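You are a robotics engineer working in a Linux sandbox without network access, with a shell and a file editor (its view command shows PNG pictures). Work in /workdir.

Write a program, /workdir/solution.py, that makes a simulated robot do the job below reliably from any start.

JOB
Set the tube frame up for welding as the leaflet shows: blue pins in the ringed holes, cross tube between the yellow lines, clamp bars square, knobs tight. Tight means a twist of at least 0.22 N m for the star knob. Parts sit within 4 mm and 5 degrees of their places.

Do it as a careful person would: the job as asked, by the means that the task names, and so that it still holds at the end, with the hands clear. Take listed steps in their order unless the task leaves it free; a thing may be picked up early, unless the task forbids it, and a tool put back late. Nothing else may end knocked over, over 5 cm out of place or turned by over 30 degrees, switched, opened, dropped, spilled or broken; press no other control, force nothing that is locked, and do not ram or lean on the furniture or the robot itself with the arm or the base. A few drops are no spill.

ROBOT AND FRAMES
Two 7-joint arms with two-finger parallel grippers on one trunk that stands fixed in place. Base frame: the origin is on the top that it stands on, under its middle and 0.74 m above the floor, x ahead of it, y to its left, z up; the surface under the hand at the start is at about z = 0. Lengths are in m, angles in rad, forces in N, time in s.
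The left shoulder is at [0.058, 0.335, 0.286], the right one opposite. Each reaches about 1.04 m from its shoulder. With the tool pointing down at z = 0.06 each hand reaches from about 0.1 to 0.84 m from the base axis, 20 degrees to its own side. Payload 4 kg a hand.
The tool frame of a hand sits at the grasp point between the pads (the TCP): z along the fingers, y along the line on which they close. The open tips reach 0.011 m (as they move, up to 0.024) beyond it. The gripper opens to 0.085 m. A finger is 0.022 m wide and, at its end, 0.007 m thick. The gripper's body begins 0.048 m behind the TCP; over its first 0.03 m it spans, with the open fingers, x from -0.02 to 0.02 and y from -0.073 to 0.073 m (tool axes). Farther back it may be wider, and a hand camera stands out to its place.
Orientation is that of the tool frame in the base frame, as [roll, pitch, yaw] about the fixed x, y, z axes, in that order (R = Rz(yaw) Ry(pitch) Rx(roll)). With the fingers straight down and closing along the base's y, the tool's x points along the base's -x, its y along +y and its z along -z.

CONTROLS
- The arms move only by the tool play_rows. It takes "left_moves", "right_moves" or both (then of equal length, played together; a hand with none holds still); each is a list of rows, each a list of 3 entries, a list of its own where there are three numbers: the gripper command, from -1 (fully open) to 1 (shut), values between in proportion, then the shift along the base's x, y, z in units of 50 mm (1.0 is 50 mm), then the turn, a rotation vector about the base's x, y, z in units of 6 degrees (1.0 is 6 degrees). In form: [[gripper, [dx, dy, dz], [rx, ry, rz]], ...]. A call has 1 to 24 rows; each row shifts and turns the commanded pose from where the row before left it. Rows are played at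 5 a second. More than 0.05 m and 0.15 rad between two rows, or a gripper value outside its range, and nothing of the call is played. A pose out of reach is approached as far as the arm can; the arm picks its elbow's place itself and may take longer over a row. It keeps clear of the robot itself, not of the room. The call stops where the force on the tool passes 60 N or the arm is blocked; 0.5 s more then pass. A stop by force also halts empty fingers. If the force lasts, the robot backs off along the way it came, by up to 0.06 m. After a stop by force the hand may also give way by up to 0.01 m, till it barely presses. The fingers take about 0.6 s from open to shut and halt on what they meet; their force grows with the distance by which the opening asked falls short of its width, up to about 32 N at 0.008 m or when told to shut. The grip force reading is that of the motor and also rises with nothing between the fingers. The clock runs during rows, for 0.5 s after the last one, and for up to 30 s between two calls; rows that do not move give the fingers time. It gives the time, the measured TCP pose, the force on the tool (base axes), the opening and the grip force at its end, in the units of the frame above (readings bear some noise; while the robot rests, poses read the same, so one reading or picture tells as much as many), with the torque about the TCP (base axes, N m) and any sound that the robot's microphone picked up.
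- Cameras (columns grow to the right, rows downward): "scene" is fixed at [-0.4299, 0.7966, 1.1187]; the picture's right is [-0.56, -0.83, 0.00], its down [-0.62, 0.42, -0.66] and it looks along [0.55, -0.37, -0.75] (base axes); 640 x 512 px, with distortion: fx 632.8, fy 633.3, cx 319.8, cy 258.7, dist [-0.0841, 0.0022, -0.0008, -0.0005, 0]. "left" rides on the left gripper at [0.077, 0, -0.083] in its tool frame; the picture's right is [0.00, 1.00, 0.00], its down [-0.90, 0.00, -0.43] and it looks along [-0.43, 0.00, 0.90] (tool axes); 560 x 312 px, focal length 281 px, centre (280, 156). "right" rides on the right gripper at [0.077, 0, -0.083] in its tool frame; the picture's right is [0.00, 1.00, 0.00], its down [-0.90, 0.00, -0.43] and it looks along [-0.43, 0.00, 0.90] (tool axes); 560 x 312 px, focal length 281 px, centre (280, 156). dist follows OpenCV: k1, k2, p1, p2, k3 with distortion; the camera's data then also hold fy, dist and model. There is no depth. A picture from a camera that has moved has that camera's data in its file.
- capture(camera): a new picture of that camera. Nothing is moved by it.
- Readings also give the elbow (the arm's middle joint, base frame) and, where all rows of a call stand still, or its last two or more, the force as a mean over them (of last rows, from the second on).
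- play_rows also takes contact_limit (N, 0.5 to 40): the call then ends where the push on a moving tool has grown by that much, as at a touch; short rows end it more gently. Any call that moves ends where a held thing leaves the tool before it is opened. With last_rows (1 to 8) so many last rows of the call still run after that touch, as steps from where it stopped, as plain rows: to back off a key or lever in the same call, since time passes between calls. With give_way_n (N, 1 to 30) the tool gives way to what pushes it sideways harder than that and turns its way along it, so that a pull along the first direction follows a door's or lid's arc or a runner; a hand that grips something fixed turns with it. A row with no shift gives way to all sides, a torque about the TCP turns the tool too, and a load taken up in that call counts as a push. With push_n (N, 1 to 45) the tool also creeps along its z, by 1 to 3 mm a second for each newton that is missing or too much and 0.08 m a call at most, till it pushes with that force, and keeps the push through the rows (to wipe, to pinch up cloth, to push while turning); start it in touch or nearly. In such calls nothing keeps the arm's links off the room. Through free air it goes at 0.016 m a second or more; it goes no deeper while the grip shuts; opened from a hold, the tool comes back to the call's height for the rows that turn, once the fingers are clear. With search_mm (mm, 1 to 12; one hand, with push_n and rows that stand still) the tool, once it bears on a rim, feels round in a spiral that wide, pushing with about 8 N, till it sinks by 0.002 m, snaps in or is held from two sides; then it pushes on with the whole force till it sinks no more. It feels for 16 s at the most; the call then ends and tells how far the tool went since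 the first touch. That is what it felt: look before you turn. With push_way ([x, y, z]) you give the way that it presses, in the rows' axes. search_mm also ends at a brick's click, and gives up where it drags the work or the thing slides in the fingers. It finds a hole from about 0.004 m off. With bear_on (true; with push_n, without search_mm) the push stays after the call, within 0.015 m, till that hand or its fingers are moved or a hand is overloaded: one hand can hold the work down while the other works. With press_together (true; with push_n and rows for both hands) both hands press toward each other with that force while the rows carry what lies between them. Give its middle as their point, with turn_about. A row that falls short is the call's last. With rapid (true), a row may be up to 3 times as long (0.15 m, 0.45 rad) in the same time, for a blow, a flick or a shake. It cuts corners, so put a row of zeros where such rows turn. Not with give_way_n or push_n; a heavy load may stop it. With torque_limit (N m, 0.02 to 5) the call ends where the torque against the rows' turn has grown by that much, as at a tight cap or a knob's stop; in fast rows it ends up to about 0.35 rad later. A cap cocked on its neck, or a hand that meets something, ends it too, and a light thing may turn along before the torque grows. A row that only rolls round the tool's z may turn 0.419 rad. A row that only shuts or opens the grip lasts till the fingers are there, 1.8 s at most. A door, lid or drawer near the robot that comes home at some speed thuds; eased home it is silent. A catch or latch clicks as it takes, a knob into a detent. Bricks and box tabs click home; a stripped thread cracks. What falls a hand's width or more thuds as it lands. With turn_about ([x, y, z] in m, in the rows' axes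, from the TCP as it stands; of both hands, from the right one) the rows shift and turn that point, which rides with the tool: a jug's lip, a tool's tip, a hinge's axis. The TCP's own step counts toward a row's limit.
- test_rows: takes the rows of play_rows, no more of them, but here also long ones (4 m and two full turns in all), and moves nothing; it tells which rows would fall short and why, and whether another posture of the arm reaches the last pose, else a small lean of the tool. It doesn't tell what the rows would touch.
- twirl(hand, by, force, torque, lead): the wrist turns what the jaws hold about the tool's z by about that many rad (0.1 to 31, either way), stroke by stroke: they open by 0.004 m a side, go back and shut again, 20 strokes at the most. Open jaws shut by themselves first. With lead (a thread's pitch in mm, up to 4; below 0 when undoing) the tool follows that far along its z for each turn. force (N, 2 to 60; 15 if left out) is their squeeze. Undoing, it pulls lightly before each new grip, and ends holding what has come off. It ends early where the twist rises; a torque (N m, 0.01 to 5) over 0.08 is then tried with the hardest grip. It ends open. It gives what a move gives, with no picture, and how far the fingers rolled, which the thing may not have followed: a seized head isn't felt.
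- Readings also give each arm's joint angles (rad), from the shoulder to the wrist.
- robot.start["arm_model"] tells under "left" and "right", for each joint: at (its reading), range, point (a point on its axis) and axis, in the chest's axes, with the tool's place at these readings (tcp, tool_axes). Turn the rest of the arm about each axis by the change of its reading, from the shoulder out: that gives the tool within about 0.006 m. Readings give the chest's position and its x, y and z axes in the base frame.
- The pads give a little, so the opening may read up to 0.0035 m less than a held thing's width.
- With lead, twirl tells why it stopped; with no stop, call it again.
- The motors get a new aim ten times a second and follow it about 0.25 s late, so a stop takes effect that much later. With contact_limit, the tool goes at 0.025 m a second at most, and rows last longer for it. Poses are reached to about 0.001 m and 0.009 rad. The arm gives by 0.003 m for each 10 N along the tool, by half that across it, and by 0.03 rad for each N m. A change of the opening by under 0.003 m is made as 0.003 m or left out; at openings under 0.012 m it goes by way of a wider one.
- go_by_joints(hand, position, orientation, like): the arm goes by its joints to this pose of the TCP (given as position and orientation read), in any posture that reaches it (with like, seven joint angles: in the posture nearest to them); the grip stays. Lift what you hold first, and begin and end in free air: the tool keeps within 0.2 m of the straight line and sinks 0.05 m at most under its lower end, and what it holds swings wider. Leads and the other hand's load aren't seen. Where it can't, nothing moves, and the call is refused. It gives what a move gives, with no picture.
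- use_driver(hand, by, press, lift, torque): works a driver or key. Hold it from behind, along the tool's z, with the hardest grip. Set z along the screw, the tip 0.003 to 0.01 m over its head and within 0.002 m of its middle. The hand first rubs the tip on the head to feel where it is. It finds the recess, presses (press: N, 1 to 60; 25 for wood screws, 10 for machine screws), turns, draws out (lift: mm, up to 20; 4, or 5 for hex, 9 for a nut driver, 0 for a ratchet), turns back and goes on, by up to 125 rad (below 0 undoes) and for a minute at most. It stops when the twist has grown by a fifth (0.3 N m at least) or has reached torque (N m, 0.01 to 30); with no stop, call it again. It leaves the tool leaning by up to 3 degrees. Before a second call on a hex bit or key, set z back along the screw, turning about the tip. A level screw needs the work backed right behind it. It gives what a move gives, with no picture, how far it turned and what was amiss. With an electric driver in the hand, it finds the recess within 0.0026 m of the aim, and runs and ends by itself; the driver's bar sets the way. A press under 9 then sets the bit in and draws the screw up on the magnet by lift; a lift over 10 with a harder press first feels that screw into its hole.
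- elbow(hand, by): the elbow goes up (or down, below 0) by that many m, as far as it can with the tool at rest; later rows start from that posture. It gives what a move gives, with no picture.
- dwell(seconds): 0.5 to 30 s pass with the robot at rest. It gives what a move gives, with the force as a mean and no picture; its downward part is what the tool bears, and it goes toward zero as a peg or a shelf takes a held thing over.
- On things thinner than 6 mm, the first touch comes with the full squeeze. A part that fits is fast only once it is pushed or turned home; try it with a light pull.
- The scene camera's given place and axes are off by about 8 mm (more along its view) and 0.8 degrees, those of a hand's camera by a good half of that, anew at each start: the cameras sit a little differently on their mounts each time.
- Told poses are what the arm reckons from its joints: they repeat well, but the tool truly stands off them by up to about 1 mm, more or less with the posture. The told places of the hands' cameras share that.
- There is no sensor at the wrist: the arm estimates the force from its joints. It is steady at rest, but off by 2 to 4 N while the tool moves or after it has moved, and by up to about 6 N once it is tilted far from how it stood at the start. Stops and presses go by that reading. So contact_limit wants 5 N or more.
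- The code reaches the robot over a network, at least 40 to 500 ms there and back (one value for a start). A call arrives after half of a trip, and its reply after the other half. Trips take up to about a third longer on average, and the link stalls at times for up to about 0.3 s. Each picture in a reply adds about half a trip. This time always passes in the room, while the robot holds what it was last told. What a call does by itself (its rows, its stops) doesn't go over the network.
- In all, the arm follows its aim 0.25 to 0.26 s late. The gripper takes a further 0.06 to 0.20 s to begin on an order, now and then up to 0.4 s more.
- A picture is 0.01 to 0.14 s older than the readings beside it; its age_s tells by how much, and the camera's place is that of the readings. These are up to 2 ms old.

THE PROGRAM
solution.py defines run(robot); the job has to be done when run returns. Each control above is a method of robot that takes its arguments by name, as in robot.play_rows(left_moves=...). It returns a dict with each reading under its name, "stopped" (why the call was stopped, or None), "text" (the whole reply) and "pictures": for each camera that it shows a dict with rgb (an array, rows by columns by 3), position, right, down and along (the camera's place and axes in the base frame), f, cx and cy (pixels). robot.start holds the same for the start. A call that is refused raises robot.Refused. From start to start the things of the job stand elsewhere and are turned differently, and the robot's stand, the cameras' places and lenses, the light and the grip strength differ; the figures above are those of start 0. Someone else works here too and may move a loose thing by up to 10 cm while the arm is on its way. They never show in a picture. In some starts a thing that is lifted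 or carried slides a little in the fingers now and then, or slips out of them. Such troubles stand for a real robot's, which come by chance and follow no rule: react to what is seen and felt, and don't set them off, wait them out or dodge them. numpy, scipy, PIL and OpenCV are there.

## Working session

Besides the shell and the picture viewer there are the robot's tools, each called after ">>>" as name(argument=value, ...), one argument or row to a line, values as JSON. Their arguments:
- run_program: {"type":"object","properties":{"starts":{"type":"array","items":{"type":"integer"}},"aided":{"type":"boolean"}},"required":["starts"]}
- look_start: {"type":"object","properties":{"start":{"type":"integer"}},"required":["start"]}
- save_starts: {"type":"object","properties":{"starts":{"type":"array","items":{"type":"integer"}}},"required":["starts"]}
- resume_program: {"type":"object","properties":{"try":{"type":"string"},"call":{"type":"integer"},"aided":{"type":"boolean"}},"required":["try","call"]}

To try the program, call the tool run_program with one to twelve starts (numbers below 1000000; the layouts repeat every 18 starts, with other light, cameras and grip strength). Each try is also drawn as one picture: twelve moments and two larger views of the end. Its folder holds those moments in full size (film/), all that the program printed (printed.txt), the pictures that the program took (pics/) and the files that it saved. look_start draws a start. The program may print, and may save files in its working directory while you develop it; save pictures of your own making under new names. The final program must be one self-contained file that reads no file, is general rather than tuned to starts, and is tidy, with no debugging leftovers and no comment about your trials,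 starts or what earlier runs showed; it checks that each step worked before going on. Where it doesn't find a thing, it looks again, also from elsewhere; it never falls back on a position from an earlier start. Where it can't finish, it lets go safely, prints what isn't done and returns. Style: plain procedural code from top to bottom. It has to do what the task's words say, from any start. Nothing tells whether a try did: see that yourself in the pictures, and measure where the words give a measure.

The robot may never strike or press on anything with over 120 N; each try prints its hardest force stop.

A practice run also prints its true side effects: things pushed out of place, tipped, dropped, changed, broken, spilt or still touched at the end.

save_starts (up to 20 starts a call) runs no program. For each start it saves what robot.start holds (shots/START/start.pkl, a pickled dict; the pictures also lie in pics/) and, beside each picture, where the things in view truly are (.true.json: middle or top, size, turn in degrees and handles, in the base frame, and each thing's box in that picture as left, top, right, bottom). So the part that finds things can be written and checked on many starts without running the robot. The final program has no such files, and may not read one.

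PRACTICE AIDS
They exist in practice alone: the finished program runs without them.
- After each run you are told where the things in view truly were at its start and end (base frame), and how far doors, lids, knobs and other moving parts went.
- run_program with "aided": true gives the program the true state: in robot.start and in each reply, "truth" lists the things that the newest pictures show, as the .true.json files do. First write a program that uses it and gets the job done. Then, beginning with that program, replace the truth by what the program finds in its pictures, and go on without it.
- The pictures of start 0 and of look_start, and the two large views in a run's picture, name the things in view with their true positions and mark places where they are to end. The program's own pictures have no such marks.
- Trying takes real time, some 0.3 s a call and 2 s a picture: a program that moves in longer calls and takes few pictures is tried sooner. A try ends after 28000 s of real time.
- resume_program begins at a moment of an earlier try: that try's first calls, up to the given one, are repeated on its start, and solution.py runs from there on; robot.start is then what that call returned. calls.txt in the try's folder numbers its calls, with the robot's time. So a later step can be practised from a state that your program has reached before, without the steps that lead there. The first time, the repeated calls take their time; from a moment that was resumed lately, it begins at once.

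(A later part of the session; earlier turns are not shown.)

```bash
cd /workdir && cat src/27_find.py; diff good/src_018/60_grip.py src/60_grip.py | head -120
```

```text
# ---------------------------------------------------------------- finding parts in pictures

def depth_below(kind, axes):
    """How far a part with these axes reaches below its middle; a pin's shank may be in a hole."""
    pieces = PIECES[kind][:1] if kind == "pin" else PIECES[kind]
    return -(np.vstack(pieces) @ axes[2]).min()


def levels_under(kind, point):
    """The heights on which a part may rest here, the likeliest first."""
    if over_plate(point, 0.005):
        return [PLATE_TOP + rise for rise in {"pin": (0, 0.016), "knob": (0.03, 0, 0.02)}.get(kind, (0, 0.02))]
    return [PIN_BLOCK_TOP, 0.0, 0.016, PIN_BLOCK_TOP + 0.016] if kind == "pin" else [0.0, PIN_BLOCK_TOP]


def canonical(part):
    """The same part, with those of its alike axes that put z up most and, for a pin, y level."""
    if part.kind == "pin":
        side = np.cross(UP, part.axes[:, 2]) + [0, 1e-9, 0]
        part.axes = np.column_stack([np.cross(unit(side), part.axes[:, 2]), unit(side), part.axes[:, 2]])
    elif part.kind != "knob":
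        alike = [np.eye(3), turned([0, np.pi, 0])]
        alike += [turned([side * np.pi / 2, 0, 0]) for side in (-1, 1) if part.kind == "cross tube"]
        part.axes = max((part.axes @ turn for turn in alike), key=lambda axes: axes[2, 2])
    return part


def laid_flat(part):
    """The part on its nearest flat side, on the nearest level that may bear it."""
    if part.kind == "knob" and 0.3 < part.axes[2, 2] < 0.88:
        up = max(circle(np.sin(KNOB_SLANT), np.cos(KNOB_SLANT), 5) @ part.axes.T, key=lambda up: up[2])
    elif part.kind in ROUND and abs(part.axes[2, 2]) < 0.7:
        up = unit(UP - part.axes[2, 2] * part.axes[:, 2])
    else:
        k = 2 if part.kind in ROUND else 1 + np.argmax(np.abs(part.axes[2, 1:]))
        up = part.axes[:, k] * np.sign(part.axes[2, k])
    axes = Rotation.align_vectors([UP], [up])[0].as_matrix() @ part.axes
    heights = np.add(levels_under(part.kind, part.at), depth_below(part.kind, axes))
    return new_part(part.kind, [*part.at[:2], heights[np.argmin(np.abs(heights - part.at[2]))]], axes)


def measured(part, views, reaches=(0.006, 0.003, 0.002)):
    """The part as it lies in the views: flat, unless it matches clearly better aslant."""
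    flat = fitted(laid_flat(part), views, FLAT, reaches)
    if flat.quality > 0.92:
        return canonical(flat)
    free = fitted(part, views, FREE, reaches)
    flat = max(flat, fitted(laid_flat(free), views, FLAT, reaches[1:]), key=quality)
    return canonical(flat if flat.quality > free.quality - 0.12 else free)


def quality(part):
    return part.quality


def covered(view, pixel, kinds):
    """Whether a pixel belongs to a known part of these kinds."""
    return any(part.kind in kinds and outside_by(project(view, corners_of(part)), pixel) < 4 for part in W.parts)


def on_bench(point):
    return block_distances(point, tall_obstacles()) > 0 and (np.abs(to_plate(point)) < (0.8, 0.5)).all()


def blobs(view, kind):
    """The pixels of patches that have a round part's tone and about its size, the clearest first."""
    radius, least, contrast = {"pin": (0.009, 0.45, 0.4), "knob": (0.017, -2.45, 0.22)}[kind]
    steps = np.arange(-1.3, 1.3, 0.0025 / view.at[2]) * view.at[2]
    points = np.stack(np.meshgrid(view.at[0] + steps, view.at[1] + steps, [0.03]), axis=-1)[:, :, 0]
    pixels, cells = project(view, points), radius / 0.0025
    tone = sample(view.tones[TONE[kind]], pixels)
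    inside, blurred = cv2.GaussianBlur(tone, (0, 0), cells / 2), cv2.GaussianBlur(tone, (0, 0), 1.0)
    rim = [np.roll(blurred, np.round(step[:2]).astype(int), axis=(0, 1)) for step in circle(cells + 5.5, count=8)]
    score = (inside - np.sort(rim, axis=0)[5]) * (inside > least) * in_view(view, pixels)
    peaks = (score > contrast) & (score == ndimage.maximum_filter(score, int(3 * cells)))
    if kind == "knob":
        peaks &= ~over_plate(points, -0.005)
    return [pixels[peaks][k] for k in np.argsort(-score[peaks]) if on_bench(points[peaks][k])]


def round_guesses(view, views, kind, pixel, fallen):
    """Poses that a pin or knob seen about this pixel may have; a fallen one may lie any way up."""
    turns = [spin(yaw) for yaw in ((0.0,) if kind == "pin" else (0.0, 0.31, 0.63, 0.94))]
    ways, levels = [np.eye(3)], levels_under(kind, back_project(view, pixel, 0.04))
    if fallen:
        ways += [turned([0, np.pi, 0])] + [spin(k * np.pi / 6) @ turned([0, tilt, 0])
                                           for tilt in (np.pi / 2, KNOB_SLANT) for k in range(12)]
    steps = np.linspace(-0.6, 0.6, 11) * HALF[kind][0]
    shifts = np.array([(x, y, 0) for x in steps for y in steps])
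    for axes in (way @ turn for way in ways for turn in turns):
        middles = [back_project(view, pixel, level + depth_below(kind, axes)) for level in (levels if fallen else levels[:1])]
        yield best_placed(new_part(kind, middles[0], axes), views, np.vstack([middle + shifts for middle in middles]))


def best_placed(part, views, places):
    """The part at that of the places where its outline matches the views best, by a quick and lenient measure."""
    total, count = np.zeros(len(places)), 5
    for view in views:
        _, pixels, normals, tones, shown = outline(part, view, [])
        tone, shown = view.tones[TONE[part.kind]], shown & (tones != "any")
        pixels = pixels[shown] + (project(view, places) - project(view, part.at))[:, None]
        span = normals[shown] * 0.003 * view.f / np.linalg.norm(part.at - view.at)
        total += np.clip((sample(tone, pixels - span) - sample(tone, pixels + span)) / 0.35, -1, 1).sum(axis=1)
        count += shown.sum()
    part.at, part.quality = places[np.argmax(total)], total.max() / count
    return part


def round_part_at(view, views, kind, pixel, fallen):
    """The pin or knob that matches best about this pixel, in a list that is empty if none matches."""
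    near = [other for other in views if shows(other, back_project(view, pixel[None], 0.025))[0]]
    guesses = sorted(round_guesses(view, near, kind, pixel, fallen), key=quality)[-16:]
    guesses = sorted((fitted(guess, near, FLAT) for guess in guesses if guess.quality > 0.45), key=quality)[-4:]
    return sorted((measured(guess, views) for guess in guesses), key=quality)[-1:]


def round_parts(views, kind, fallen):
    for view in views:
        for pixel in blobs(view, kind):
            if not covered(view, pixel, HALF):
                yield from round_part_at(view, views, kind, pixel, fallen)


def edge_score(views, tone, points, outward):
    """How clearly the tone falls outward at each point, as a mean over the views that show it."""
    total, count = np.full(points.shape[:-1], 0.15), 0.5
    span = outward * (0.004 if tone == "red" else 0.0028)
    for view in views:
        inner, outer = project(view, points - span), project(view, points + span)
        shown = in_view(view, outer)
        total = total + shown * np.clip((sample(view.tones[tone], inner) - sample(view.tones[tone], outer)) / 0.4, -1, 1)
        count = count + shown
    return total / count


def straight_edges(view, tone):
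    """The straight edges in a picture as pairs of pixels, the longest first."""
    picture = np.clip(view.tones[tone] * 50 + (100 if tone == "red" else -50), 0, 255).astype(np.uint8)
    found = cv2.createLineSegmentDetector(scale=0.6).detect(picture)[0]
    edges = np.zeros((0, 2, 2)) if found is None else found.reshape(-1, 2, 2).astype(float)
    lengths = np.linalg.norm(edges[:, 1] - edges[:, 0], axis=1)
    return [edges[k] for k in np.argsort(-lengths) if lengths[k] > 22 and in_view(view, edges[k].mean(axis=0)[None])[0]]


def strip_along(edge, view, views, kind, fallen, roll):
    """The middle and axes of a top face of this kind's width that has this edge; None if there is none."""
    _, width, height = np.abs(HALF[kind] @ turned([roll, 0, 0]))
    tops = np.add(levels_under(kind, back_project(view, edge.mean(axis=0), 0.04)), 2 * height)
    heights = [(top, top) for top in tops]
    if fallen:
        heights += list(itertools.product(np.arange(0.01, 0.11, 0.005), repeat=2))
    heights = np.array(heights * 2)
    ends = back_project(view, edge, heights[:, :, None])
    ends[len(ends) // 2:] = ends[len(ends) // 2:, ::-1]
    along = unit(ends[:, 1] - ends[:, 0])
    across = unit(np.cross(UP, along))
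    middles = ends[:, :1] + np.linspace(0.1, 0.9, 6)[:, None] * (ends[:, 1:] - ends[:, :1]) + width * across[:, None]
    views = [other for other in views if unhidden(other.at[None], middles[0]).all()]
    score = np.minimum(*[edge_score(views, TONE[kind], middles + side * width * across[:, None],
                                    side * across[:, None]).mean(axis=1) for side in (-1, 1)])
    k = np.argmax(score - 0.15 * np.abs(along[:, 2]) - (np.abs(along[:, 2]) > 0.65))
    if score[k] < 0.4 or not on_bench(middles[k].mean(axis=0)):
        return None
    return middles[k].mean(axis=0), np.column_stack([along[k], across[k], np.cross(along[k], across[k])])


def part_on_strip(middle, axes, views, kind, roll):
    """The part with its top face on a strip, shifted along it to where its outline matches best."""
    rolled = turned([roll, 0, 0])
    part = new_part(kind, middle - abs(rolled[2] @ HALF[kind]) * axes[:, 2], axes @ rolled)
    face = corners_of(part, top_face(part))
    sides = np.roll(face, -1, axis=0) - face
    outward = unit(np.cross(sides, axes[:, 2]))
    outward *= np.sign(outward[0] @ (face[0] - middle))
    shifts = np.arange(-HALF[kind][0], HALF[kind][0], 0.002)[:, None] * axes[:, 0]
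    points = face[:, None] + np.linspace(0.12, 0.88, 7)[:, None] * sides[:, None] + shifts[:, None, None]
    views = [view for view in views if unhidden(view.at[None], spine_of(part)).all()]
    score = edge_score(views, TONE[kind], points, outward[:, None]).mean(axis=(1, 2))
    part.at, part.quality = part.at + shifts[np.argmax(score)], score.max() - 0.05 * abs(np.sin(roll))
    return part


def long_parts(views, kinds, fallen):
    rolls = {kind: [0.0, np.pi, np.pi / 2, -np.pi / 2][:4 if fallen else 2] if kind in MITRED else [0.0] for kind in kinds}
    for side, view in itertools.product((0.0, np.pi / 2) if fallen and "clamp bar" in kinds else (0.0,), views):
        for edge in straight_edges(view, TONE[kinds[0]]):
            strip = not covered(view, edge.mean(axis=0), TUBES + kinds) and strip_along(edge, view, views, kinds[0], fallen, side)
            if strip:
                guess = max((part_on_strip(*strip, views, kind, side + roll) for kind in kinds for roll in rolls[kind]), key=quality)
                if guess.quality > 0.45:
                    yield measured(canonical(guess), views)


def covering(view, shapes):
    """1 where these convex shapes are in the picture."""
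    mask = np.zeros(view.rgb.shape[:2], np.uint8)
    for corners in shapes:
        if shows(view, np.vstack([corners, corners.mean(axis=0)])).any():
            cv2.fillConvexPoly(mask, cv2.convexHull(np.round(project(view, corners)).astype(np.int32)), 1)
    return mask


def odd_spot(views):
    """Where on the jig the views show something dark that doesn't belong there; None if nowhere.

    A black knob hardly stands out from the plate, but it has sharp edges and hides what is pale or red.
    """
    spots = on_plate(np.stack(np.meshgrid(np.arange(-0.18, 0.18, 0.0025), np.arange(-0.13, 0.13, 0.0025)), axis=-1), 0.018)
    shapes = ([corners_of(part) for part in W.parts] + [circle(0.0085) + hole for hole in on_plate(HOLES)]
              + [rings((0.005, 0), (0.005, STUD_HEIGHT), at=stud) for stud in on_plate(STUDS)])
    total, count = np.zeros(spots.shape[:2]), 0.3
    for view in views:
        grey, pixels = np.log(view.smooth.mean(axis=-1) + 25), project(view, spots)
        sharp = np.abs(cv2.GaussianBlur(grey, (0, 0), 0.8) - cv2.GaussianBlur(grey, (0, 0), 1.8))
        bare = over_plate(back_project(view, np.indices(grey.shape)[::-1].transpose(1, 2, 0), PLATE_TOP))
        bare &= (covering(view, shapes) == 0) & (yellowness(view) < 12) & (view.fingers == 0)
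        tops = covering(view, [corners_of(part, top_face(part)) for part in W.parts if part.kind not in ROUND])
        tops &= (covering(view, [corners_of(part) for part in known("knob")]) == 0) & (view.fingers == 0)
        odd = (cv2.erode(bare.astype(np.uint8), np.ones((9, 9))) * np.clip(sharp / 0.015 - 0.7, 0, 1)
               + cv2.erode(tops, np.ones((5, 5))) * (view.tones["dark"] > -2.2))
        total += ndimage.gaussian_filter(sample(odd.astype(np.float32), pixels) * in_view(view, pixels), 4)
        count += ndimage.gaussian_filter(1.0 * in_view(view, pixels), 4)
    score = total / count
    return spots[np.unravel_index(score.argmax(), score.shape)] if score.max() > 0.14 else None


def known(kind):
    return [part for part in W.parts if part.kind == kind]


def forget(part):
    W.parts = [other for other in W.parts if other is not part]


def mislaid(part):
    """Note that a part is not where it was thought to be, so that it is looked for from there on."""
    forget(part)
    W.last_seen[part.kind] = part.at
    W.sought.discard(part.kind)


def find_parts(views, kind, fallen=False):
    """Add the missing parts of this kind (of tubes, all kinds) that show in the views to the known ones."""
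    kinds = tuple(other for other in (TUBES if kind in TUBES else (kind,)) if len(known(other)) < COUNT[other])
    if not kinds:
        return
    first = len(W.parts)
    for part in round_parts(views, kind, fallen) if kind in ROUND else long_parts(views, kinds, fallen):
        doubted = part.quality < 0.95 and any(same_part(part, other) for other in W.ruled_out)
        if part.quality > 0.68 and part.shown > 0.5 and not doubted and not any(same_part(part, other) for other in W.parts):
            W.parts.append(part)
    W.parts, found = W.parts[:first], W.parts[first:]
    for part in sorted(found, key=lambda part: -part.quality - 0.3 * part.shown - 0.1 * min(len(part.views), 2)):
        if len(known(part.kind)) < COUNT[part.kind]:
            part.sure = not fallen and part.quality > 0.88 and part.shown > 0.8 and part.axes[2, 2] > 0.9999
            W.parts.append(part)
    for view in views:
        update_map(view)


def update_map(view):
    """Lower the map where a view shows the green bench or a known part; the rest counts as clutter."""
    red, green, blue = np.moveaxis(cv2.blur(view.smooth, (3, 3)), -1, 0)
    bench = (green - red > 0.045 * (green + red)) & (np.abs(blue - green) < 0.08 * (blue + green))
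    explained = covering(view, [corners_of(part) for part in W.parts])
    near = np.linalg.norm(MAP_POINTS - view.at * [1, 1, 0], axis=-1) < 1.5 * view.at[2]
    pixels, heights = project(view, MAP_POINTS[near]), W.heights[near]
    shown = in_view(view, pixels)
    heights[shown & (sample(cv2.dilate(explained, np.ones((7, 7))), pixels) > 0) & (heights > PIN_BLOCK_TOP)] = 0
    heights[shown & (sample(cv2.erode(bench.astype(np.uint8), np.ones((2, 2))), pixels) > 0)] = 0
    W.heights[near] = heights
    W.heights[over_plate(MAP_POINTS, 0.03) & (W.heights > 0)] = PIN_BLOCK_TOP
    W.heights[over_plate(MAP_POINTS, 0.004)] = 0
    if W.leaflet is not None:
        W.heights[block_distances(MAP_POINTS, W.leaflet[None]) < 0.012] = 0
    for part in filter(in_pin_block, W.parts):
        distance = np.linalg.norm(MAP_POINTS - part.at * [1, 1, 0], axis=-1)
        W.heights[(distance < 0.022) | ((distance < 0.05) & (W.heights > 0))] = PIN_BLOCK_TOP
    for top in (PIN_BLOCK_TOP, CLUTTER_TOP):
        taken = cv2.morphologyEx((W.heights >= top).astype(np.uint8), cv2.MORPH_OPEN, np.ones((3, 3)))
        W.distance_to[top] = cv2.distanceTransform(1 - taken, cv2.DIST_L2, 5) * CELL - CELL / 2
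9,11c9,11
<     leans = (0, 0.2, 0.4, 0.55) + ((0.8, 1.02, 1.15) if kind in ROUND else ())
<     offsets = {"long tube": (0, 0.025, 0.05), "short tube": (0, 0.03, 0.042), "cross tube": (0, 0.02),
<                "clamp bar": (0, 0.025, 0.05)}.get(kind, (0,))
---
>     leans = (0, 0.2, 0.4, 0.55) + ((0.8, 1.02, 1.15, 1.37, 1.56) if kind in ROUND else ())
>     offsets = {"long tube": (0, 0.025, 0.05, 0.08), "short tube": (0, 0.03, 0.042), "cross tube": (0, 0.02, 0.05),
>                "clamp bar": (0, 0.025, 0.05, 0.072)}.get(kind, (0,))
17,18d16
<         if kind == "knob":
<             width, offset = 0.0213, 0.0014 * frame[0, 0] * abs(np.sin(yaw)) + 0.0045 * frame[0, 0] * abs(np.cos(yaw))
21,22c19,28
<         middle, tips = rise / 2, rise - height + 0.011 * abs(np.sin(lean))
<         at = [offset, 0, middle] + axes[:, 2] * ((middle - tips) / np.cos(lean) - tip_length(2 * width))
---
>         tips = rise - height + 0.011 * abs(np.sin(lean))
>         ahead = max((rise / 2 - tips) * abs(np.tan(lean)), 0.009 - 0.011 * np.cos(lean))
>         if kind == "knob":
>             three_lobes = abs(np.sin(yaw)) > 0.5
>             width, offset = 0.0213, frame[0, 0] * (0.0014 if three_lobes else 0.0045)
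>             if (three_lobes and abs(lean) > (0.3 if face[1] else 0.5)) or (face[1] and rise > 0.005):
>                 continue
>             if not three_lobes and abs(lean) > 0.3:
>                 ahead = max(ahead, 0.009 * np.cos(lean))
>         at = [offset, 0, tips] + ahead * np.sign(lean) * heading(yaw) - tip_length(2 * width) * axes[:, 2]
26,27c32,33
<             cost = (0.8 * lean ** 2 + 6 * abs(offset) + 0.1 * (rise != above[0]) + 0.3 * (kind == "knob") * abs(np.cos(yaw))
<                     + 0.3 * (kind == "short tube" and near_end > 0.075))
---
>             cost = (0.8 * min(abs(lean), 1.15) ** 2 + 6 * abs(offset) + 2 * (abs(offset) > 0.06) + 0.1 * (rise != above[0])
>                     + 0.3 * (kind == "knob") * abs(np.cos(yaw)) + 0.3 * (kind == "short tube" and near_end > 0.075))
28a35,37
>     for side, offset in itertools.product((-1, 1), (0, -0.005, 0.005)) if kind == "pin" else ():
>         end_to_end = turned([side * np.pi / 2, 0, 0]) @ FINGERS_DOWN
>         grips.append(([offset, 0, -0.008] + end_to_end[:, 2] * (0.005 - tip_length(0.038)), end_to_end, 0.038, 2.0))
80c89
<     """Whether a tube or bar has no flat side down."""
---
>     """Whether a tube or bar has rolled off the side that it belongs on."""
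83a93,97
> def tipping(part):
>     """Whether a tube or bar stands on a corner, so that it tips when it is let go."""
>     return on_edge(part) and abs(part.axes[2, 1]) < 0.9
> 
> 
85c99
<     return 0.004 if on_edge(target) else RELEASE_PLAY
---
>     return 0.004 if tipping(target) else RELEASE_PLAY
110,114c124,125
< def resting_poses(part):
<     """Poses on free spots of the bench: how a part may be let go there, and how it is then meant to lie.
< 
<     What lies on its side or upside down can't be turned all the way; it is let go where it tips the right way.
<     """
---
> def free_spots(part):
>     """Free spots of the bench, the handiest first."""
116,117c127
<     blocks = np.array([other for other in obstacles(part) if other[5] > 0])
<     room = clearance(np.pad(spots + 0.005 * UP, ((0, 0), (0, 1)))[:, None], blocks)
---
>     room = clearance(np.pad(spots + 0.005 * UP, ((0, 0), (0, 1)))[:, None], things_on_bench(part))
122,133c132,148
<     tilts = [np.eye(3)]
<     if part.kind in ROUND and part.axes[2, 2] < -0.3:
<         tilts = [turned([0, -angle, 0]) for angle in (1.15, np.pi / 2)]
<     elif on_edge(part):
<         tilts = [turned([0.66 * np.sign(part.axes[2, 1]), 0, 0])]
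<     yaws = [0] if part.kind in ROUND and len(tilts) == 1 else W.plate[2] + np.arange(8) * np.pi / 4
<     for spot, tilt, yaw in itertools.product(chosen[:8], tilts, yaws):
<         loosed, rest = (new_part(part.kind, spot, axes) for axes in (spin(yaw) @ tilt, spin(yaw)))
<         for pose in (loosed, rest):
<             pose.at[2] = 0.004 * on_edge(pose) - corners_of(pose)[:, 2].min()
<         if clearance(part_balls(rest), blocks) > 0.02:
<             yield loosed, rest
---
>     return chosen[:8]
> 
> 
> def things_on_bench(but):
>     return np.array([other for other in obstacles(but) if other[5] > 0])
> 
> 
> def rests_for(part):
>     """How a part may be let go on the bench, and how it then lies, as turns from upright; the best first.
> 
>     A tube or bar that has rolled over can't be turned all the way back; it is let go where it tips the right way.
>     """
>     if part.kind in ROUND:
>         tilts = (0, np.pi / 2, np.pi) if part.kind == "pin" else (0, KNOB_SLANT, np.pi / 2, np.pi)
>         return [(turned([0, -tilt, 0]),) * 2 for tilt in tilts]
>     rolls = np.array([(0, 0), (0.66, 0), (np.pi / 2, np.pi / 2)]) * np.sign(part.axes[2, 1])
>     return [(turned([loosed, 0, 0]), turned([rest, 0, 0])) for loosed, rest in (rolls[1:] if on_edge(part) else rolls[:1])]
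137c152
<     """Moves to a free spot from which the part can then be taken to a place of its kind."""
---
>     """Moves to a free spot, where the part lies better and can be got at."""
140,147c155,168
<     for loosed, rest in resting_poses(part) if hands else ():
<         first = [move for move in (best_move(hand, part, picks[hand], loosed) for hand in hands) if move]
<         onward = direct_moves(rest, place, PICK_PLAY) if first else []
<         for move in first if onward else []:
<             move.cost += min(other.cost for other in onward)
<             moves.append(move)
<         if len(moves) > 8:
<             break
---
>     for rank, turns in enumerate(rests_for(part) if hands else ()):
>         yaws = [0] if part.kind in ROUND and abs(turns[0][2, 2]) > 0.99 else W.plate[2] + np.arange(8) * np.pi / 4
>         for spot, yaw in itertools.product(free_spots(part), yaws):
>             loosed, rest = (new_part(part.kind, spot, spin(yaw) @ turn) for turn in turns)
>             for pose in (loosed, rest):
>                 pose.at[2] = 0.004 * tipping(pose) - corners_of(pose)[:, 2].min()
>             if clearance(part_balls(rest), things_on_bench(part)) > 0.02:
>                 first = [move for move in (best_move(hand, part, picks[hand], loosed) for hand in hands) if move]
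>                 onward = [move.cost for move in direct_moves(rest, place, PICK_PLAY)] if first else []
>                 for move in first:
>                     move.cost += rank + min(onward, default=4.0 if rest.axes[2, 2] > part.axes[2, 2] + 0.3 else 10.0)
>                 moves += first
```

```bash
cd /workdir && cat dev/ed.py && cat dev/g5.py && cat dev/drop.py && cat dev/log.py && cat dev/sum.sh
```

```text
def sub(p,*pairs):
    p='/workdir/src/'+p if '/' not in p else p
    s=open(p).read()
    for a,b in pairs:
        assert s.count(a)==1,(p,a,s.count(a))
        s=s.replace(a,b)
    open(p,'w').write(s)
def cut(p,start,end,new):
    p='/workdir/src/'+p if '/' not in p else p
    s=open(p).read(); assert s.count(start)==1,(start,s.count(start)); i=s.index(start); j=s.index(end,i+len(start)) if end else len(s)
    open(p,'w').write(s[:i]+new+s[j:])
from fal import *
import os,copy
def scene(run):
    d=load(run); f=run+'/scene.pkl'
    if os.path.exists(f) and 'fresh' not in sys.argv:
        W.parts,W.heights,W.distance_to,names=pickle.load(open(f,'rb')); return d,names
    far=[view(j) for j in d['far']]; W.parts=[new_part(k,a,x) for k,a,x in d['homes'] if k in TUBES]; names=[]; allv=[]
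    for i,s in enumerate(d['samples']):
        vs=[view(j) for j in s['views']][:2]; c=np.array(s['t']['centre']); allv+=vs
        if len(vs)<2: continue
        if s['kind'] in ROUND: ps=round_part_at(vs[0],vs,s['kind'],project(vs[0],c),True)
        else: ps=[p for p in long_parts(vs,(s['kind'],),True) if p.quality>.7 and np.linalg.norm(p.at-c)<.03][:1]
        if ps: W.parts+=ps; names.append(('%s.%d t%d'%(run[-2:],i,s['t']['tilt']),len(W.parts)-1,i))
    for kind in ('pin','clamp bar','knob'): find_parts(far,kind)
    for v in allv: update_map(v)
    for p in W.parts: p.views=[None]*len(p.views)
    pickle.dump((W.parts,W.heights,W.distance_to,names),open(f,'wb')); return d,names
if __name__=='__main__':
  ims=[]
  for run in RUNS:
    d,names=scene(run)
    for name,k,i in names:
        if len(sys.argv)>1 and sys.argv[1]!='fresh' and name.split()[0] not in sys.argv and W.parts[k].kind not in sys.argv: continue
        p=W.parts[k]; place=[pl for pl in W.places if pl.kind==p.kind][i%COUNT[p.kind]]; W.refused={h:[] for h in HANDS}; t0=time.process_time()
        try:
            m=choose_move([p],place); print(name,p.kind,m.hand,'direct' if m.place else 'DETOUR up %.2f'%m.target.axes[2,2],'cost %.1f'%m.cost,'w',W.grips[p.kind].width[m.grip],'play',m.play,'pick',m.pick[4:].round(2),'put',m.put[4:].round(2),'cpu %.0f'%(time.process_time()-t0))
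        except Trouble as e:
            print(name,p.kind,'NO WAY','cpu %.0f'%(time.process_time()-t0)); v=view(d['samples'][i]['views'][0]); ims.append(text(crop(v,p.at,[p],.07,200),name))
            g=back_project(v,np.indices(v.rgb.shape[:2])[::-1].transpose(1,2,0),0.0); v.rgb=np.repeat((map_value(W.heights.astype(np.float32),g)*4000).astype(np.uint8)[...,None],3,2); v.rgb[over_plate(g),0]=120; ims.append(crop(v,p.at,[p],.07,200))
  if ims: sheet(ims,8)

# ---- dev: deliberate drops
D.cap=3200
def _run_drop(robot):
    D.rng=np.random.default_rng(int(np.asarray(robot.start['pictures']['scene']['rgb']).sum()))
    D.mode=MODE or 'AB'[D.rng.integers(2)]; D.dropped={}; print('DROP mode',D.mode)
    _orig_run(robot)
_orig_run=_run; _run=_run_drop
_follow=follow
def follow(hand,way):
    held=W.held[hand]
    if held is not None and getattr(D,'armed',False) and len(way)>2:
        D.armed=False; k=int(D.rng.integers(1,len(way)))
        _follow(hand,way[:k]); rows=rows_through(hand,way[k:k+2],0.04)
        for r in rows: r[0]=float(1-(opening(hand)+0.02)/0.0425)
        L('DROP',P(held_in_room(hand)))
        play(hand,rows); set_jaws(hand,0.0); heed(hand); raise Trouble('dev drop')
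    _follow(hand,way)
_carry=carry
def carry(move):
    D.armed=False
    if move.place is not None:
        key=id(move.place); p={'A':{'pin':.6,'long tube':.5,'short tube':.5,'cross tube':.7},'B':{'clamp bar':.8,'knob':1.0}}[D.mode].get(move.place.kind,0)
        if key not in D.dropped: D.dropped[key]=1; D.armed=D.rng.random()<p
    return _carry(move)
_fill=fill
def fill(place):
    if D.mode=='A' and place.kind=='clamp bar' and not W.in_doubt: raise SystemExit('mode A done')
    return _fill(place)
MODE=None


# ---- dev logging (not part of the final program)
import pickle, time, traceback, sys
np.set_printoptions(precision=4,suppress=True,linewidth=170)
KIND={'stop pin':'pin','long mitred tube':'long tube','short mitred tube':'short tube','cross tube':'cross tube','clamp bar':'clamp bar','star knob':'knob'}
D=SimpleNamespace(rev=False,cap=2200,n=0,truth=[],pics=0,depth=0,views=[])
def P(p): 
    if p is None: return 'None'
    return '%s at %s yaw %.1f up %.3f q%.2f s%.2f%s'%(p.kind,np.round(p.at,4),np.degrees(bearing(p.axes[:,0])),p.axes[2,2],p.quality,p.shown,' sure' if p.sure else '')+T(p)
def T(p):
    c=[t for t in D.truth if KIND.get(t['name'])==p.kind]
    if not c: return ''
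    t=min(c,key=lambda t:np.linalg.norm(np.array(t['centre'])-p.at))
    mid=p.at-(0.008*p.axes[:,2] if p.kind=='pin' else 0)
    return ' | err %s mm tilt %s yaw %s'%(np.round((mid-t['centre'])*1000,1),t['tilt'],t['yaw'])
def L(*a): print('[%d %.0fs p%d]'%(D.n,W.now['t'],D.pics),*a)
JF=open('joints.txt','w')
class Spy:
    def __init__(s,r): s.r=r; s.start=r.start; s.Refused=r.Refused
    def __getattr__(s,name):
        f=getattr(s.r,name)
        def g(**k):
            D.n+=1
            if hasattr(W,'now') and W.now['t']>D.cap: raise SystemExit('cap')
            try: out=f(**k)
            except s.r.Refused as e: L('REFUSED',name,str(e)[:300]); raise
            if name=='capture': D.pics+=1
            if 'left_joint angles' in out: JF.write('%d %s %.0f L %s %s R %s %s\n'%(D.n,name,out['t'],out['left_joint angles'],out['left_position'],out['right_joint angles'],out['right_position'])); JF.flush()
            if out.get('truth'): D.truth=out['truth']
            if out.get('stopped') and 'changed by as much' not in out['stopped']: L('   stop',name,out['stopped'][:150])
            snd=[l for l in out['text'].split('\n') if not l.startswith(('left_','right_','chest','t:','left j','right j')) and l.strip()]
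            if name=='test_rows':
                if 'fall short' in out['text']: L('   test_rows',out['text'][:300].replace('\n',' '))
            elif name!='capture' and (name=='twirl' or (name!='elbow' and any(w in ' '.join(snd) for w in ('sound','thud','short','click','crack','felt','heard','touch')))): L('   text',name,' '.join(snd)[:400])
            return out
        return g
def wrapf(name,before=None,after=None):
    f=globals()[name]
    def g(*a,**k):
        if before: before(*a,**k)
        t0=time.process_time(); out=f(*a,**k); D.dt=time.process_time()-t0
        if after: after(out,*a,**k)
        return out
    globals()[name]=g
wrapf('calibrate',after=lambda o,h:L('calibrated',h,W.plate,W.mount[h]))
wrapf('survey',after=lambda o,h:h=='left' and [L('survey leaflet',W.leaflet)]+[L('  ',P(p)) for p in W.parts])
wrapf('choose_move',after=lambda m,ps,pl,*a:L('MOVE',pl.kind,pl.uv,m.hand,'cost %.2f'%m.cost,'pick',m.pick,'put',m.put,'play',m.play,'direct' if m.place else 'DETOUR','cpu %.1f'%D.dt))
wrapf('look_again',after=lambda o,h,p:L('  again',P(p)))
wrapf('review',before=lambda *a:(L('review'),setattr(D,'rev',True)),after=lambda *a:setattr(D,'rev',False))
wrapf('odd_spot',after=lambda o,v:L('odd',o,len(v)))
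wrapf('fish_out',before=lambda s:L('fish',s))
wrapf('unwind',before=lambda h:swivel(h)>.8 and L('unwind',h))
wrapf('adjust',before=lambda m:L('  adjust'))
wrapf('slide_to',after=lambda o,h,g:L('  slid',np.round(difference(pose_now(h),g)*1000,1),W.now[h+'_force']))
wrapf('go_plainly',after=lambda o,h,g:L('  plainly',h,W.now[h+'_joint angles']))
wrapf('take_hold',after=lambda o,m:L('  picked gap',opening(m.hand),'held',W.held[m.hand].at))
def _mb(h): D.h0=W.held[h]
wrapf('measure_in_hand',before=_mb,after=lambda o,h:L('  in hand',np.round((W.held[h].at-D.h0.at)*1000,1),'turn',np.round(np.degrees(Rotation.from_matrix(W.held[h].axes@D.h0.axes.T).as_rotvec()),1),'' if W.held[h] is not D.h0 else 'NOT SEEN',P(held_in_room(h))))
wrapf('lower',after=lambda o,h,g,*a:L('  lowered',np.round(difference(pose_now(h),g)*1000,1),W.now[h+'_force']))
wrapf('screw_on',after=lambda o,h:L('  screwed',pose_now(h)))
wrapf('check_place',after=lambda o,pl,p,*a:(not D.rev or not pl.part or p.quality<.8) and L('  check','OK' if pl.part else 'BAD',np.round(misplacement(p,target_of(pl,W.active))*1000,1),P(p)))
wrapf('examine',before=lambda p:L('examine',P(p)),after=lambda o,p:[L('   ->',P(q)) for q in loose(p.kind)])
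wrapf('search',before=lambda k:L('search',k))
wrapf('recover',before=lambda h:L('recover',h,pose_now(h),opening(h)))
import copy,gzip
def dump(*a):
    parts=W.parts+[p for p in W.held.values() if p]+W.ruled_out
    keep=[(p,p.views) for p in parts]+[(pl.part,pl.part.views) for pl in W.places if pl.part]+([(W.came_from[0],W.came_from[0].views)] if W.came_from else [])
    for p,v in keep: p.views=[None]*len(v)
    d={k:v for k,v in vars(W).items() if k not in ('robot','grips')}; d['now']={k:v for k,v in W.now.items() if k!='pictures'}; d['truth']=D.truth
    pickle.dump(d,gzip.open('state_%d.pkl'%D.n,'wb',1))
    for p,v in keep[::-1]: p.views=v
wrapf('fill',before=dump)
_run=run
def run(robot):
    try: _run(Spy(robot))
    except BaseException: traceback.print_exc(file=sys.stdout)
    L('END cpu %.0f'%time.process_time())
    print(' '*3000)
#!/bin/bash
# short digest of a run batch
for d in /workdir/runs/$1_start*; do echo "== $(basename $d) $(grep END $d/printed.txt)"; grep -h "Trouble\|Not done\|Letting\|Traceback\|Error\|SystemExit\|search\|examine\|BAD\|adjust\|unwind\|DETOUR\|fish\|odd\|REFUSED\|DROP\|thud" $d/printed.txt | sed 's/ | err.*//; s/ pick \[.*\] play/ play/' | cut -c1-${2:-120} | head -${3:-14}; done
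```

```bash
cd /workdir && cat src/30_arm.py src/40_plan.py src/45_view.py
```

```text
# ---------------------------------------------------------------- driving the arms

def note(reply):
    W.now = reply
    return reply


def pose_now(hand):
    return pose_of(np.array(W.now[hand + "_position"], float),
                   Rotation.from_euler("xyz", W.now[hand + "_orientation"]).as_matrix())


def opening(hand):
    return W.now[hand + "_finger_gap"]


def difference(goal, pose):
    change = goal - pose
    change[..., 3] = wrap(change[..., 3])
    return change


def line(start, end, step):
    """Poses along a straight move, close enough together to be one row each."""
    change = difference(end, start)
    count = int(np.ceil(max(np.linalg.norm(change[:3]) / step, np.linalg.norm(change[3:]) / 0.11, 1e-3)))
    return start + np.outer(np.arange(1, count + 1) / count, change)


def rows_through(hand, poses, step):
    """Rows for play_rows that lead from the present pose through the given ones."""
    rows, last = [], pose_now(hand)
    for goal in poses:
        for pose in line(last, goal, step):
            turn = Rotation.from_matrix(axes_of(pose) @ axes_of(last).T).as_rotvec()
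            rows.append([W.grip[hand], ((pose - last)[:3] / 0.05).tolist(), (turn / np.radians(6)).tolist()])
            last = pose
    return rows


def still_row(hand):
    return [W.grip[hand], [0.0, 0.0, 0.0], [0.0, 0.0, 0.0]]


def play(hand, rows, **options):
    """Play rows, as many as there are; returns why they were stopped, if they were."""
    for k in range(0, len(rows), 24):
        if note(W.robot.play_rows(**{hand + "_moves": rows[k:k + 24]}, **options))["stopped"]:
            return W.now["stopped"]
    return None


def set_jaws(hand, gap):
    W.grip[hand] = float(np.clip(1 - gap / 0.0425, -1, 1))
    play(hand, [still_row(hand)])


def shift(hand, goal, step=0.02, **options):
    """A straight move; returns why it was stopped, if it was."""
    return play(hand, rows_through(hand, [goal], step) + [still_row(hand)], **options)


def must_shift(hand, goal, step=0.02):
    heed(hand, shift(hand, goal, step))


def heed(hand, stop=None):
    """Raise Trouble if the hand was stopped, or has lost what it held."""
    if W.held[hand] is not None and (opening(hand) < 0.006 or "left the tool" in (stop or "")):
        raise Trouble("the %s slipped out of the %s hand" % (W.held[hand].kind, hand))
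    if stop:
        raise Trouble("the %s hand was stopped: %s" % (hand, stop))


def look(hand):
    return make_view(W.robot.capture(camera=hand)["pictures"][hand], hand, opening(hand))


# ---------------------------------------------------------------- reach and clearance

def block(at, yaw, half, top, rounding=0.0, slope=0.0):
    """An upright obstacle; its top may rise by slope along its second axis."""
    return np.array([at[0], at[1], yaw, half[0], half[1], top, rounding, slope])


def tall_obstacles():
    """The camera mast, the arms' columns and the leaflet."""
    blocks = [block((0, 0), 0, (0, 0), 0.09, 0.055), block((-0.02, 0), 0, (0.062, 0), 0.125, 0.034),
              block((-0.05, 0), 0, (0.05, 0), 1.5, 0.02)]
    blocks += [block(W.shoulder[hand], 0, (0, 0), 0.36, 0.052) for hand in HANDS]
    return blocks + ([] if W.leaflet is None else [W.leaflet])


def part_block(part):
    """The upright box, or for a round part the cylinder, that holds a part."""
    corners, yaw = corners_of(part), bearing(part.axes[:, 0])
    if part.kind in ROUND:
        return block(part.at, 0, (0, 0), corners[:, 2].max(), np.linalg.norm((corners - part.at)[:, :2], axis=1).max())
    return block(part.at, yaw, np.abs((corners - part.at) @ spin(yaw)).max(axis=0), corners[:, 2].max())


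def part_balls(part):
    """Balls (x, y, z, radius) that roughly fill a part."""
    if part.kind == "pin":
        balls = [(0, 0, 0, 0.0135), (0, 0, -0.019, 0.009)]
    elif part.kind == "knob":
        balls = [(*at, 0.012) for at in circle(0.012, count=5)]
    else:
        reach = HALF[part.kind][0] - 0.01
        balls = [(x, 0, 0, 0.012) for x in np.linspace(-reach, reach, int(reach / 0.008))]
    balls = np.array(balls)
    return np.column_stack([part.at + balls[:, :3] @ part.axes.T, balls[:, 3]])


def obstacles(but=None):
    blocks = tall_obstacles() + [block((0, 0), 0, (2, 2), 0.0)]
    if W.plate is not None:
        blocks.append(block(W.plate, W.plate[2], PLATE_HALF, PLATE_TOP))
        blocks += [block(stud, 0, (0, 0), PLATE_TOP + STUD_HEIGHT, 0.004) for stud in on_plate(STUDS)]
    return np.array(blocks + [part_block(part) for part in W.parts if part is not but])


def block_distances(points, blocks):
    x, y, yaw, length, width, top, rounding, slope = np.transpose(blocks)
    dx, dy = points[..., 0, None] - x, points[..., 1, None] - y
    along, across = dx * np.cos(yaw) + dy * np.sin(yaw), dy * np.cos(yaw) - dx * np.sin(yaw)
    beside = np.hypot(np.maximum(np.abs(along) - length, 0), np.maximum(np.abs(across) - width, 0)) - rounding
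    above = (points[..., 2, None] - top - slope * np.minimum(across, 0.6 * width)) / np.hypot(1, slope)
    return np.where((beside > 0) & (above > 0), np.hypot(beside, above), np.maximum(beside, above)).min(axis=-1)


def map_value(image, points):
    return sample(image, (points[..., :2] - MAP_CORNER) / CELL)


def clearance(balls, blocks):
    """The least distance of balls (..., n, 4) from the blocks and from the clutter on the bench."""
    distances = [np.hypot(np.maximum(map_value(image, balls), 0), np.maximum(balls[..., 2] - top, 0))
                 for top, image in W.distance_to.items()]
    return (np.min([block_distances(balls, blocks)] + distances, axis=0) - balls[..., 3]).min(axis=-1)


def tip_length(gap):
    """How far the finger tips reach beyond the TCP."""
    return np.interp(gap, [0.0, 0.025, 0.04, 0.06, 0.085], [0.024, 0.0237, 0.0224, 0.0189, 0.011])


def hand_balls(gap):
    """The gripper and its camera as balls (x, y, z, radius) in the tool frame."""
    tip, balls = tip_length(gap), []
    for side in (-1, 1):
        for back, radius in ((0.004, 0.004), (0.011, 0.0045), (0.019, 0.006), (0.029, 0.009)):
            balls += [(x * (0.0115 - radius), side * (gap / 2 + radius), tip - back, radius) for x in (-1, 0, 1)]
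        balls += [(0, side * (gap / 2 + 0.016), tip - 0.045, 0.016), (0, side * 0.052, -0.063, 0.022),
                  (0, side * 0.02, -0.065, 0.022), (0.06, side * 0.025, -0.16, 0.03)]
    balls += [(0, 0, z, 0.048) for z in (-0.11, -0.16, -0.21, -0.26, -0.31)]
    balls += [(0.082, 0, -0.088, 0.028), (0.055, 0, -0.11, 0.02)]
    return np.array(balls)


def balls_at(poses, balls):
    centres = poses[:, None, :3] + np.einsum("nij,bj->nbi", axes_of(poses), balls[:, :3])
    return np.concatenate([centres, np.broadcast_to(balls[:, 3:], centres.shape[:2] + (1,))], axis=-1)


def wrist_of(hand, poses):
    """Where the wrist is, as seen from the shoulder."""
    return poses[..., :3] - WRIST_BACK * axes_of(poses)[..., 2] - W.shoulder[hand]


def twist_of(hand, poses):
    """The wrist's roll from the middle of its range, where the camera points away from the shoulder."""
    return wrap(poses[..., 3] - bearing(wrist_of(hand, poses).T) - np.pi)


def elbow_over(wrist):
    """Where the elbow is at its highest, as seen from the shoulder."""
    span, level = np.linalg.norm(wrist, axis=1), np.hypot(wrist[:, 0], wrist[:, 1])
    lift = np.arctan2(wrist[:, 2], level) + np.arccos(
        np.clip((UPPER_ARM ** 2 + span ** 2 - FOREARM ** 2) / (2 * UPPER_ARM * span), -1, 1))
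    return UPPER_ARM * np.column_stack([wrist[:, :2] * (np.cos(lift) / level)[:, None], np.sin(lift)])


def ease(hand, poses):
    """How far (about in rad) the arm, elbow up, is from the end of its reach; below 0 is beyond it."""
    axes, wrist = axes_of(poses), wrist_of(hand, poses)
    span, level = np.linalg.norm(wrist, axis=1), np.hypot(wrist[:, 0], wrist[:, 1])
    forearm = unit(wrist - elbow_over(wrist))
    bend = np.arccos(np.clip(np.sum(forearm * axes[:, :, 2], axis=1), -1, 1))
    hinge = np.cross(axes[:, :, 2], forearm)
    roll = np.arctan2(np.sum(hinge * axes[:, :, 0], axis=1), np.sum(hinge * axes[:, :, 1], axis=1))
    mast = MAST - W.shoulder[hand][:2]
    share = np.clip(wrist[:, :2] @ mast.T / level[:, None] ** 2, 0, 1)
    off_mast = np.linalg.norm(share[..., None] * wrist[:, None, :2] - mast, axis=-1).min(axis=1)
    ahead, aside = ((wrist + W.shoulder[hand])[:, :2] * np.sign(W.shoulder[hand][:2])).T
    room = np.min([span - 0.252, 0.72 - span, level - 0.15, off_mast - 0.08, np.maximum(ahead, aside) - 0.05], axis=0)
    return np.min([8 * room, 1.97 - bend, bend - 0.25, 2.92 - np.abs(roll), 2.8 - np.abs(bearing(wrist.T))], axis=0)


def plain_posture(hand, pose):
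    """Roughly the joint angles that reach a pose with the elbow up."""
    wrist, sign = wrist_of(hand, pose), 1 if hand == "right" else -1
    upper = elbow_over(wrist[None])[0] / UPPER_ARM
    forearm = unit(wrist - UPPER_ARM * upper)
    angles = (sign * bearing(wrist), np.arcsin(upper @ heading(bearing(wrist))), 0.0, np.arccos(upper @ forearm), 0.0,
              np.arccos(forearm @ axes_of(pose)[:, 2]), sign * twist_of(hand, pose))
    return [float(angle) for angle in angles]


# ---------------------------------------------------------------- ways through the air

def swing(hand, start, end, bow=0.0):
    """Poses round the shoulder from start to end, the wrist rolling the way that its range allows."""
    first, last = ([np.hypot(*wrist_of(hand, pose)[:2]), bearing(wrist_of(hand, pose)), pose[2],
                    twist_of(hand, pose), *pose[4:]] for pose in (start, end))
    share = np.linspace(0, 1, 401)
    radius, round_, z, twist, lean, roll = (first + np.outer(share, np.subtract(last, first))).T
    radius = radius + bow * np.sin(np.pi * share)
    poses = np.column_stack([radius * np.cos(round_), radius * np.sin(round_), z, twist + round_ + np.pi, lean, roll])
    poses[:, :2] += W.shoulder[hand][:2] + WRIST_BACK * axes_of(poses)[:, :2, 2]
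    steps = np.diff(poses, axis=0)
    way = np.cumsum(np.maximum(np.linalg.norm(steps[:, :3], axis=1) / 0.03, np.linalg.norm(steps[:, 3:], axis=1) / 0.09))
    count = int(np.ceil(way[-1] + 1e-6))
    return poses[1 + np.minimum(np.searchsorted(way, np.arange(1, count + 1) * way[-1] / count), 399)]


def crossings(hand, start, end):
    """Ways across: straight, bowed, and where the mast is in the way, tucked in by the arm's own column."""
    for bow in (0.0, -0.06, 0.06, -0.13, 0.13):
        yield swing(hand, start, end, bow)
    ends = np.array([start, end])
    rounds, past_mast = bearing(wrist_of(hand, ends).T), abs(bearing(MAST[0] - W.shoulder[hand][:2])) - 0.35
    if np.abs(rounds).max() > past_mast and min(start[2], end[2]) > 0.165:
        for radius, twist in itertools.product((0.2, 0.175), (*twist_of(hand, ends), -1.5, 1.5)):
            tucked = [upright(hand, W.shoulder[hand] + radius * heading(round_), start[2], twist) for round_ in rounds]
            yield np.vstack([swing(hand, *leg) for leg in zip([start] + tucked, tucked + [end])])


def way_between(hand, start, goal, balls, blocks):
    """A clear way from start to goal: up, across and down; None if there is none."""
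    ends = np.array([start, goal])
    room = clearance(balls_at(ends, balls), blocks) - 0.002
    head_room = (block_distances(balls_at(ends, balls), tall_obstacles()) - balls[:, 3]).min() - 0.003
    least_ease = min(0.0, ease(hand, ends).min() - 0.03)
    for margin, height in itertools.product((0.02, 0.01), (0.0, 0.1, 0.115, 0.13, 0.15, 0.17, 0.2, 0.24, 0.29, 0.34)):
        first, last = (raised(pose, max(height - pose[2], 0)) for pose in ends)
        wanted = np.minimum(margin, [room[0], head_room, room[1]])
        if clearance(balls_at(np.array([first, last]), balls), blocks).min() < wanted[1]:
            continue
        for across in crossings(hand, first, last):
            legs = [line(start, first, 0.03), across, line(last, goal, 0.03)]
            if all(ease(hand, leg).min() >= least_ease and clearance(balls_at(leg, balls), blocks).min() >= need
                   for leg, need in zip(legs, wanted)):
                poses = np.vstack([start] + legs)
                return poses[1:][np.abs(wrap(np.diff(poses, axis=0))).max(axis=1) > 2e-4]
    return None


def laden(gap, held):
    return hand_balls(gap) if held is None else np.vstack([hand_balls(gap), part_balls(held)])


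def route(hand, goal):
    return way_between(hand, pose_now(hand), goal, laden(opening(hand), W.held[hand]), obstacles())


def arrived(hand, goal):
    miss = difference(goal, pose_now(hand))
    return np.linalg.norm(miss[:3]) < 0.006 and np.linalg.norm(miss[3:]) < 0.05


def swivel(hand):
    """How far the elbow has swung out of the arm's upright plane."""
    return abs(W.now[hand + "_joint angles"][2])


def go_plainly(hand, goal):
    """Go by the joints to a pose, into the posture with the elbow up."""
    try:
        note(W.robot.go_by_joints(hand=hand, position=goal[:3].tolist(), like=plain_posture(hand, goal),
                                  orientation=Rotation.from_matrix(axes_of(goal)).as_euler("xyz").tolist()))
    except W.robot.Refused:
        return
    heed(hand, W.now["stopped"])


def straighten(hand, allowed=0.45):
    """Bring the elbow back up; it wanders as the wrist rolls."""
    if swivel(hand) > allowed:
        note(W.robot.elbow(hand=hand, by=0.3))
        heed(hand)
    room = clearance(balls_at(pose_now(hand)[None], laden(opening(hand), W.held[hand])), obstacles())[0]
    if swivel(hand) > 1.5 * allowed and room > 0.008 + 0.02 * swivel(hand) ** 2:
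        go_plainly(hand, pose_now(hand))


def can_follow(hand, way):
    """Ask the robot whether it can follow a way without meeting itself or a joint's end."""
    return "fall short" not in W.robot.test_rows(**{hand + "_moves": rows_through(hand, way, 0.04)[:24]})["text"]


def follow(hand, way):
    for stretch in np.array_split(way, len(way) // 22 + 1) if len(way) else ():
        if not can_follow(hand, stretch):
            straighten(hand, 0.1)
            if not can_follow(hand, stretch):
                unwind(hand)
                raise OutOfReach("the %s arm can't follow its way" % hand)
        heed(hand, play(hand, rows_through(hand, stretch, 0.04) + [still_row(hand)]))
        if not arrived(hand, stretch[-1]):
            must_shift(hand, stretch[-1], 0.01)
        if not arrived(hand, stretch[-1]):
            unwind(hand)
            raise OutOfReach("the %s hand fell short" % hand)
        straighten(hand)


def travel(hand, goal):
    way = route(hand, goal)
    if way is None:
        raise OutOfReach("there is no clear way for the %s hand" % hand)
    follow(hand, way)


def upright(hand, point, z, twist):
    """The pose with the fingers down over a point and this roll of the wrist."""
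    return np.array([*point[:2], z, wrap(bearing(point - W.shoulder[hand]) + np.pi + twist), 0.0, 0.0])


def parking_pose(hand, twist):
    """High over the bench on the hand's own side."""
    point = W.shoulder[hand] + 0.44 * heading(1.1 if hand == "left" else -0.8)
    return upright(hand, point, 0.35, np.clip(twist, -2.3, 2.3))


def unwind(hand):
    """If the elbow has swung far out, take the arm up and by its joints back to its own side."""
    if swivel(hand) > 0.8:
        must_shift(hand, raised(pose_now(hand), 0.36 - pose_now(hand)[2]), 0.03)
        if pose_now(hand)[2] > 0.25:
            go_plainly(hand, parking_pose(hand, W.now[hand + "_joint angles"][6] * (1 if hand == "right" else -1)))


def park(hand):
    unwind(hand)
    try:
        travel(hand, parking_pose(hand, twist_of(hand, pose_now(hand))))
    except OutOfReach:
        must_shift(hand, raised(pose_now(hand), 0.36 - pose_now(hand)[2]), 0.03)
        go_plainly(hand, parking_pose(hand, twist_of(hand, pose_now(hand))))
        travel(hand, parking_pose(hand, twist_of(hand, pose_now(hand))))


def take_over(hand):
    """Give the bench to this hand: the other one gets out of its way."""
    if W.active != hand:
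        park(HANDS[1 - HANDS.index(hand)])
        W.active = hand
    W.plate = W.plate_for.get(hand, W.plate)


# ---------------------------------------------------------------- choosing where to look from

def sight(poses, points, nearest):
    """How well each point shows from each pose: 0 if out of the picture, 1 from close above."""
    axes = axes_of(poses)
    rays = points - (poses[:, :3] + axes @ CAMERA_AT)[:, None]
    local = rays @ (axes @ CAMERA_AXES)
    distance = np.linalg.norm(rays, axis=-1)
    shown = ((np.abs(local[..., 0]) < 0.88 * local[..., 2]) & (local[..., 1] > -0.48 * local[..., 2])
             & (local[..., 1] < 0.1 * local[..., 2]))
    return shown * np.maximum(-rays[..., 2] / distance, 0) ** 2 * np.minimum(1, nearest / distance)


def unhidden(cameras, points):
    """Whether no tall obstacle stands between each camera and each point."""
    shares = np.linspace(0.03, 0.85, 12)[:, None]
    along = points[None, :, None] + shares * (cameras[:, None, None] - points[None, :, None])
    return block_distances(along, tall_obstacles()).min(axis=-1) > 0.006


def go_and_look(hand, points, nearest, had, avoid=()):
    """Look from the pose that adds most to how well the points have been seen (had).

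    Returns the view and how well it shows each point; the camera keeps away from the views to avoid.
    """
    aims = points[np.argsort(had, kind="stable")[:max(1, np.sum(had < 0.3))]]
    aims = np.vstack([aims[::len(aims) // 24 + 1], aims.mean(axis=0)])
    angles = np.array([(0, 0, 0, yaw, lean, 0) for yaw in np.arange(16) * np.pi / 8 for lean in (-0.45, -0.2, 0.1, 0.4)])
    axes = axes_of(angles)
    poses = np.vstack([angles + np.pad(aim - axes @ (CAMERA_AT + distance * np.array([-0.28, 0, 0.96])), ((0, 0), (0, 3)))
                       for aim in aims for distance in nearest * np.array([0.85, 1.1, 1.45])])
    poses = poses[(ease(hand, poses) > 0.1) & (poses[:, 2] < 0.38)]
    if not len(poses):
        return None, None
    shown, now = sight(poses, points, nearest), pose_now(hand)
    cameras = poses[:, :3] + axes_of(poses) @ CAMERA_AT
    worth = (1 - 0.03 * np.abs(twist_of(hand, poses) - twist_of(hand, now))
             - 0.15 * np.linalg.norm(poses[:, :3] - now[:3], axis=1) - 0.1 * np.abs(poses[:, 4]))
    for view in avoid:
        worth *= np.minimum(1, 0.1 + np.linalg.norm((cameras - view.at)[:, :2], axis=1) / (0.5 * nearest))
    best = np.argsort(-np.maximum(shown - had, 0).sum(axis=1) * worth)[:400]
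    best = best[clearance(balls_at(poses[best], hand_balls(opening(hand))), obstacles()) > 0.03][:120]
    if not len(best):
        return None, None
    shown = shown[best] * unhidden(cameras[best], points)
    gain = np.maximum(shown - had, 0).sum(axis=1) * worth[best]
    for k in np.argsort(-gain)[:min(12, np.sum(gain > 0.02 * len(points)))]:
        try:
            travel(hand, poses[best[k]])
        except OutOfReach:
            continue
        return look(hand), shown[k]
    return None, None


def scan(hand, points, nearest=0.36, avoid=()):
    """Views, one after the other, till the points that this hand can see have all been seen."""
    points = points[block_distances(points, tall_obstacles()) > 0.01]
    had, views = np.zeros(len(points)), []
    while len(views) < 9 and np.sum(had < 0.3) > 0.02 * len(points):
        view, shown = go_and_look(hand, points, nearest, had, avoid)
        if view is None:
            break
        had = np.maximum(had, np.where(shown > 0.3, 1.0, shown))
        views.append(view)
    return views


def bench_points(u_from, u_to, v_from=-0.22, v_to=0.33):
    points = on_plate([(u, v) for u in np.arange(u_from, u_to + 0.01, 0.045) for v in np.arange(v_from, v_to, 0.045)])
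    return points * [1, 1, 0] + 0.02 * UP
```

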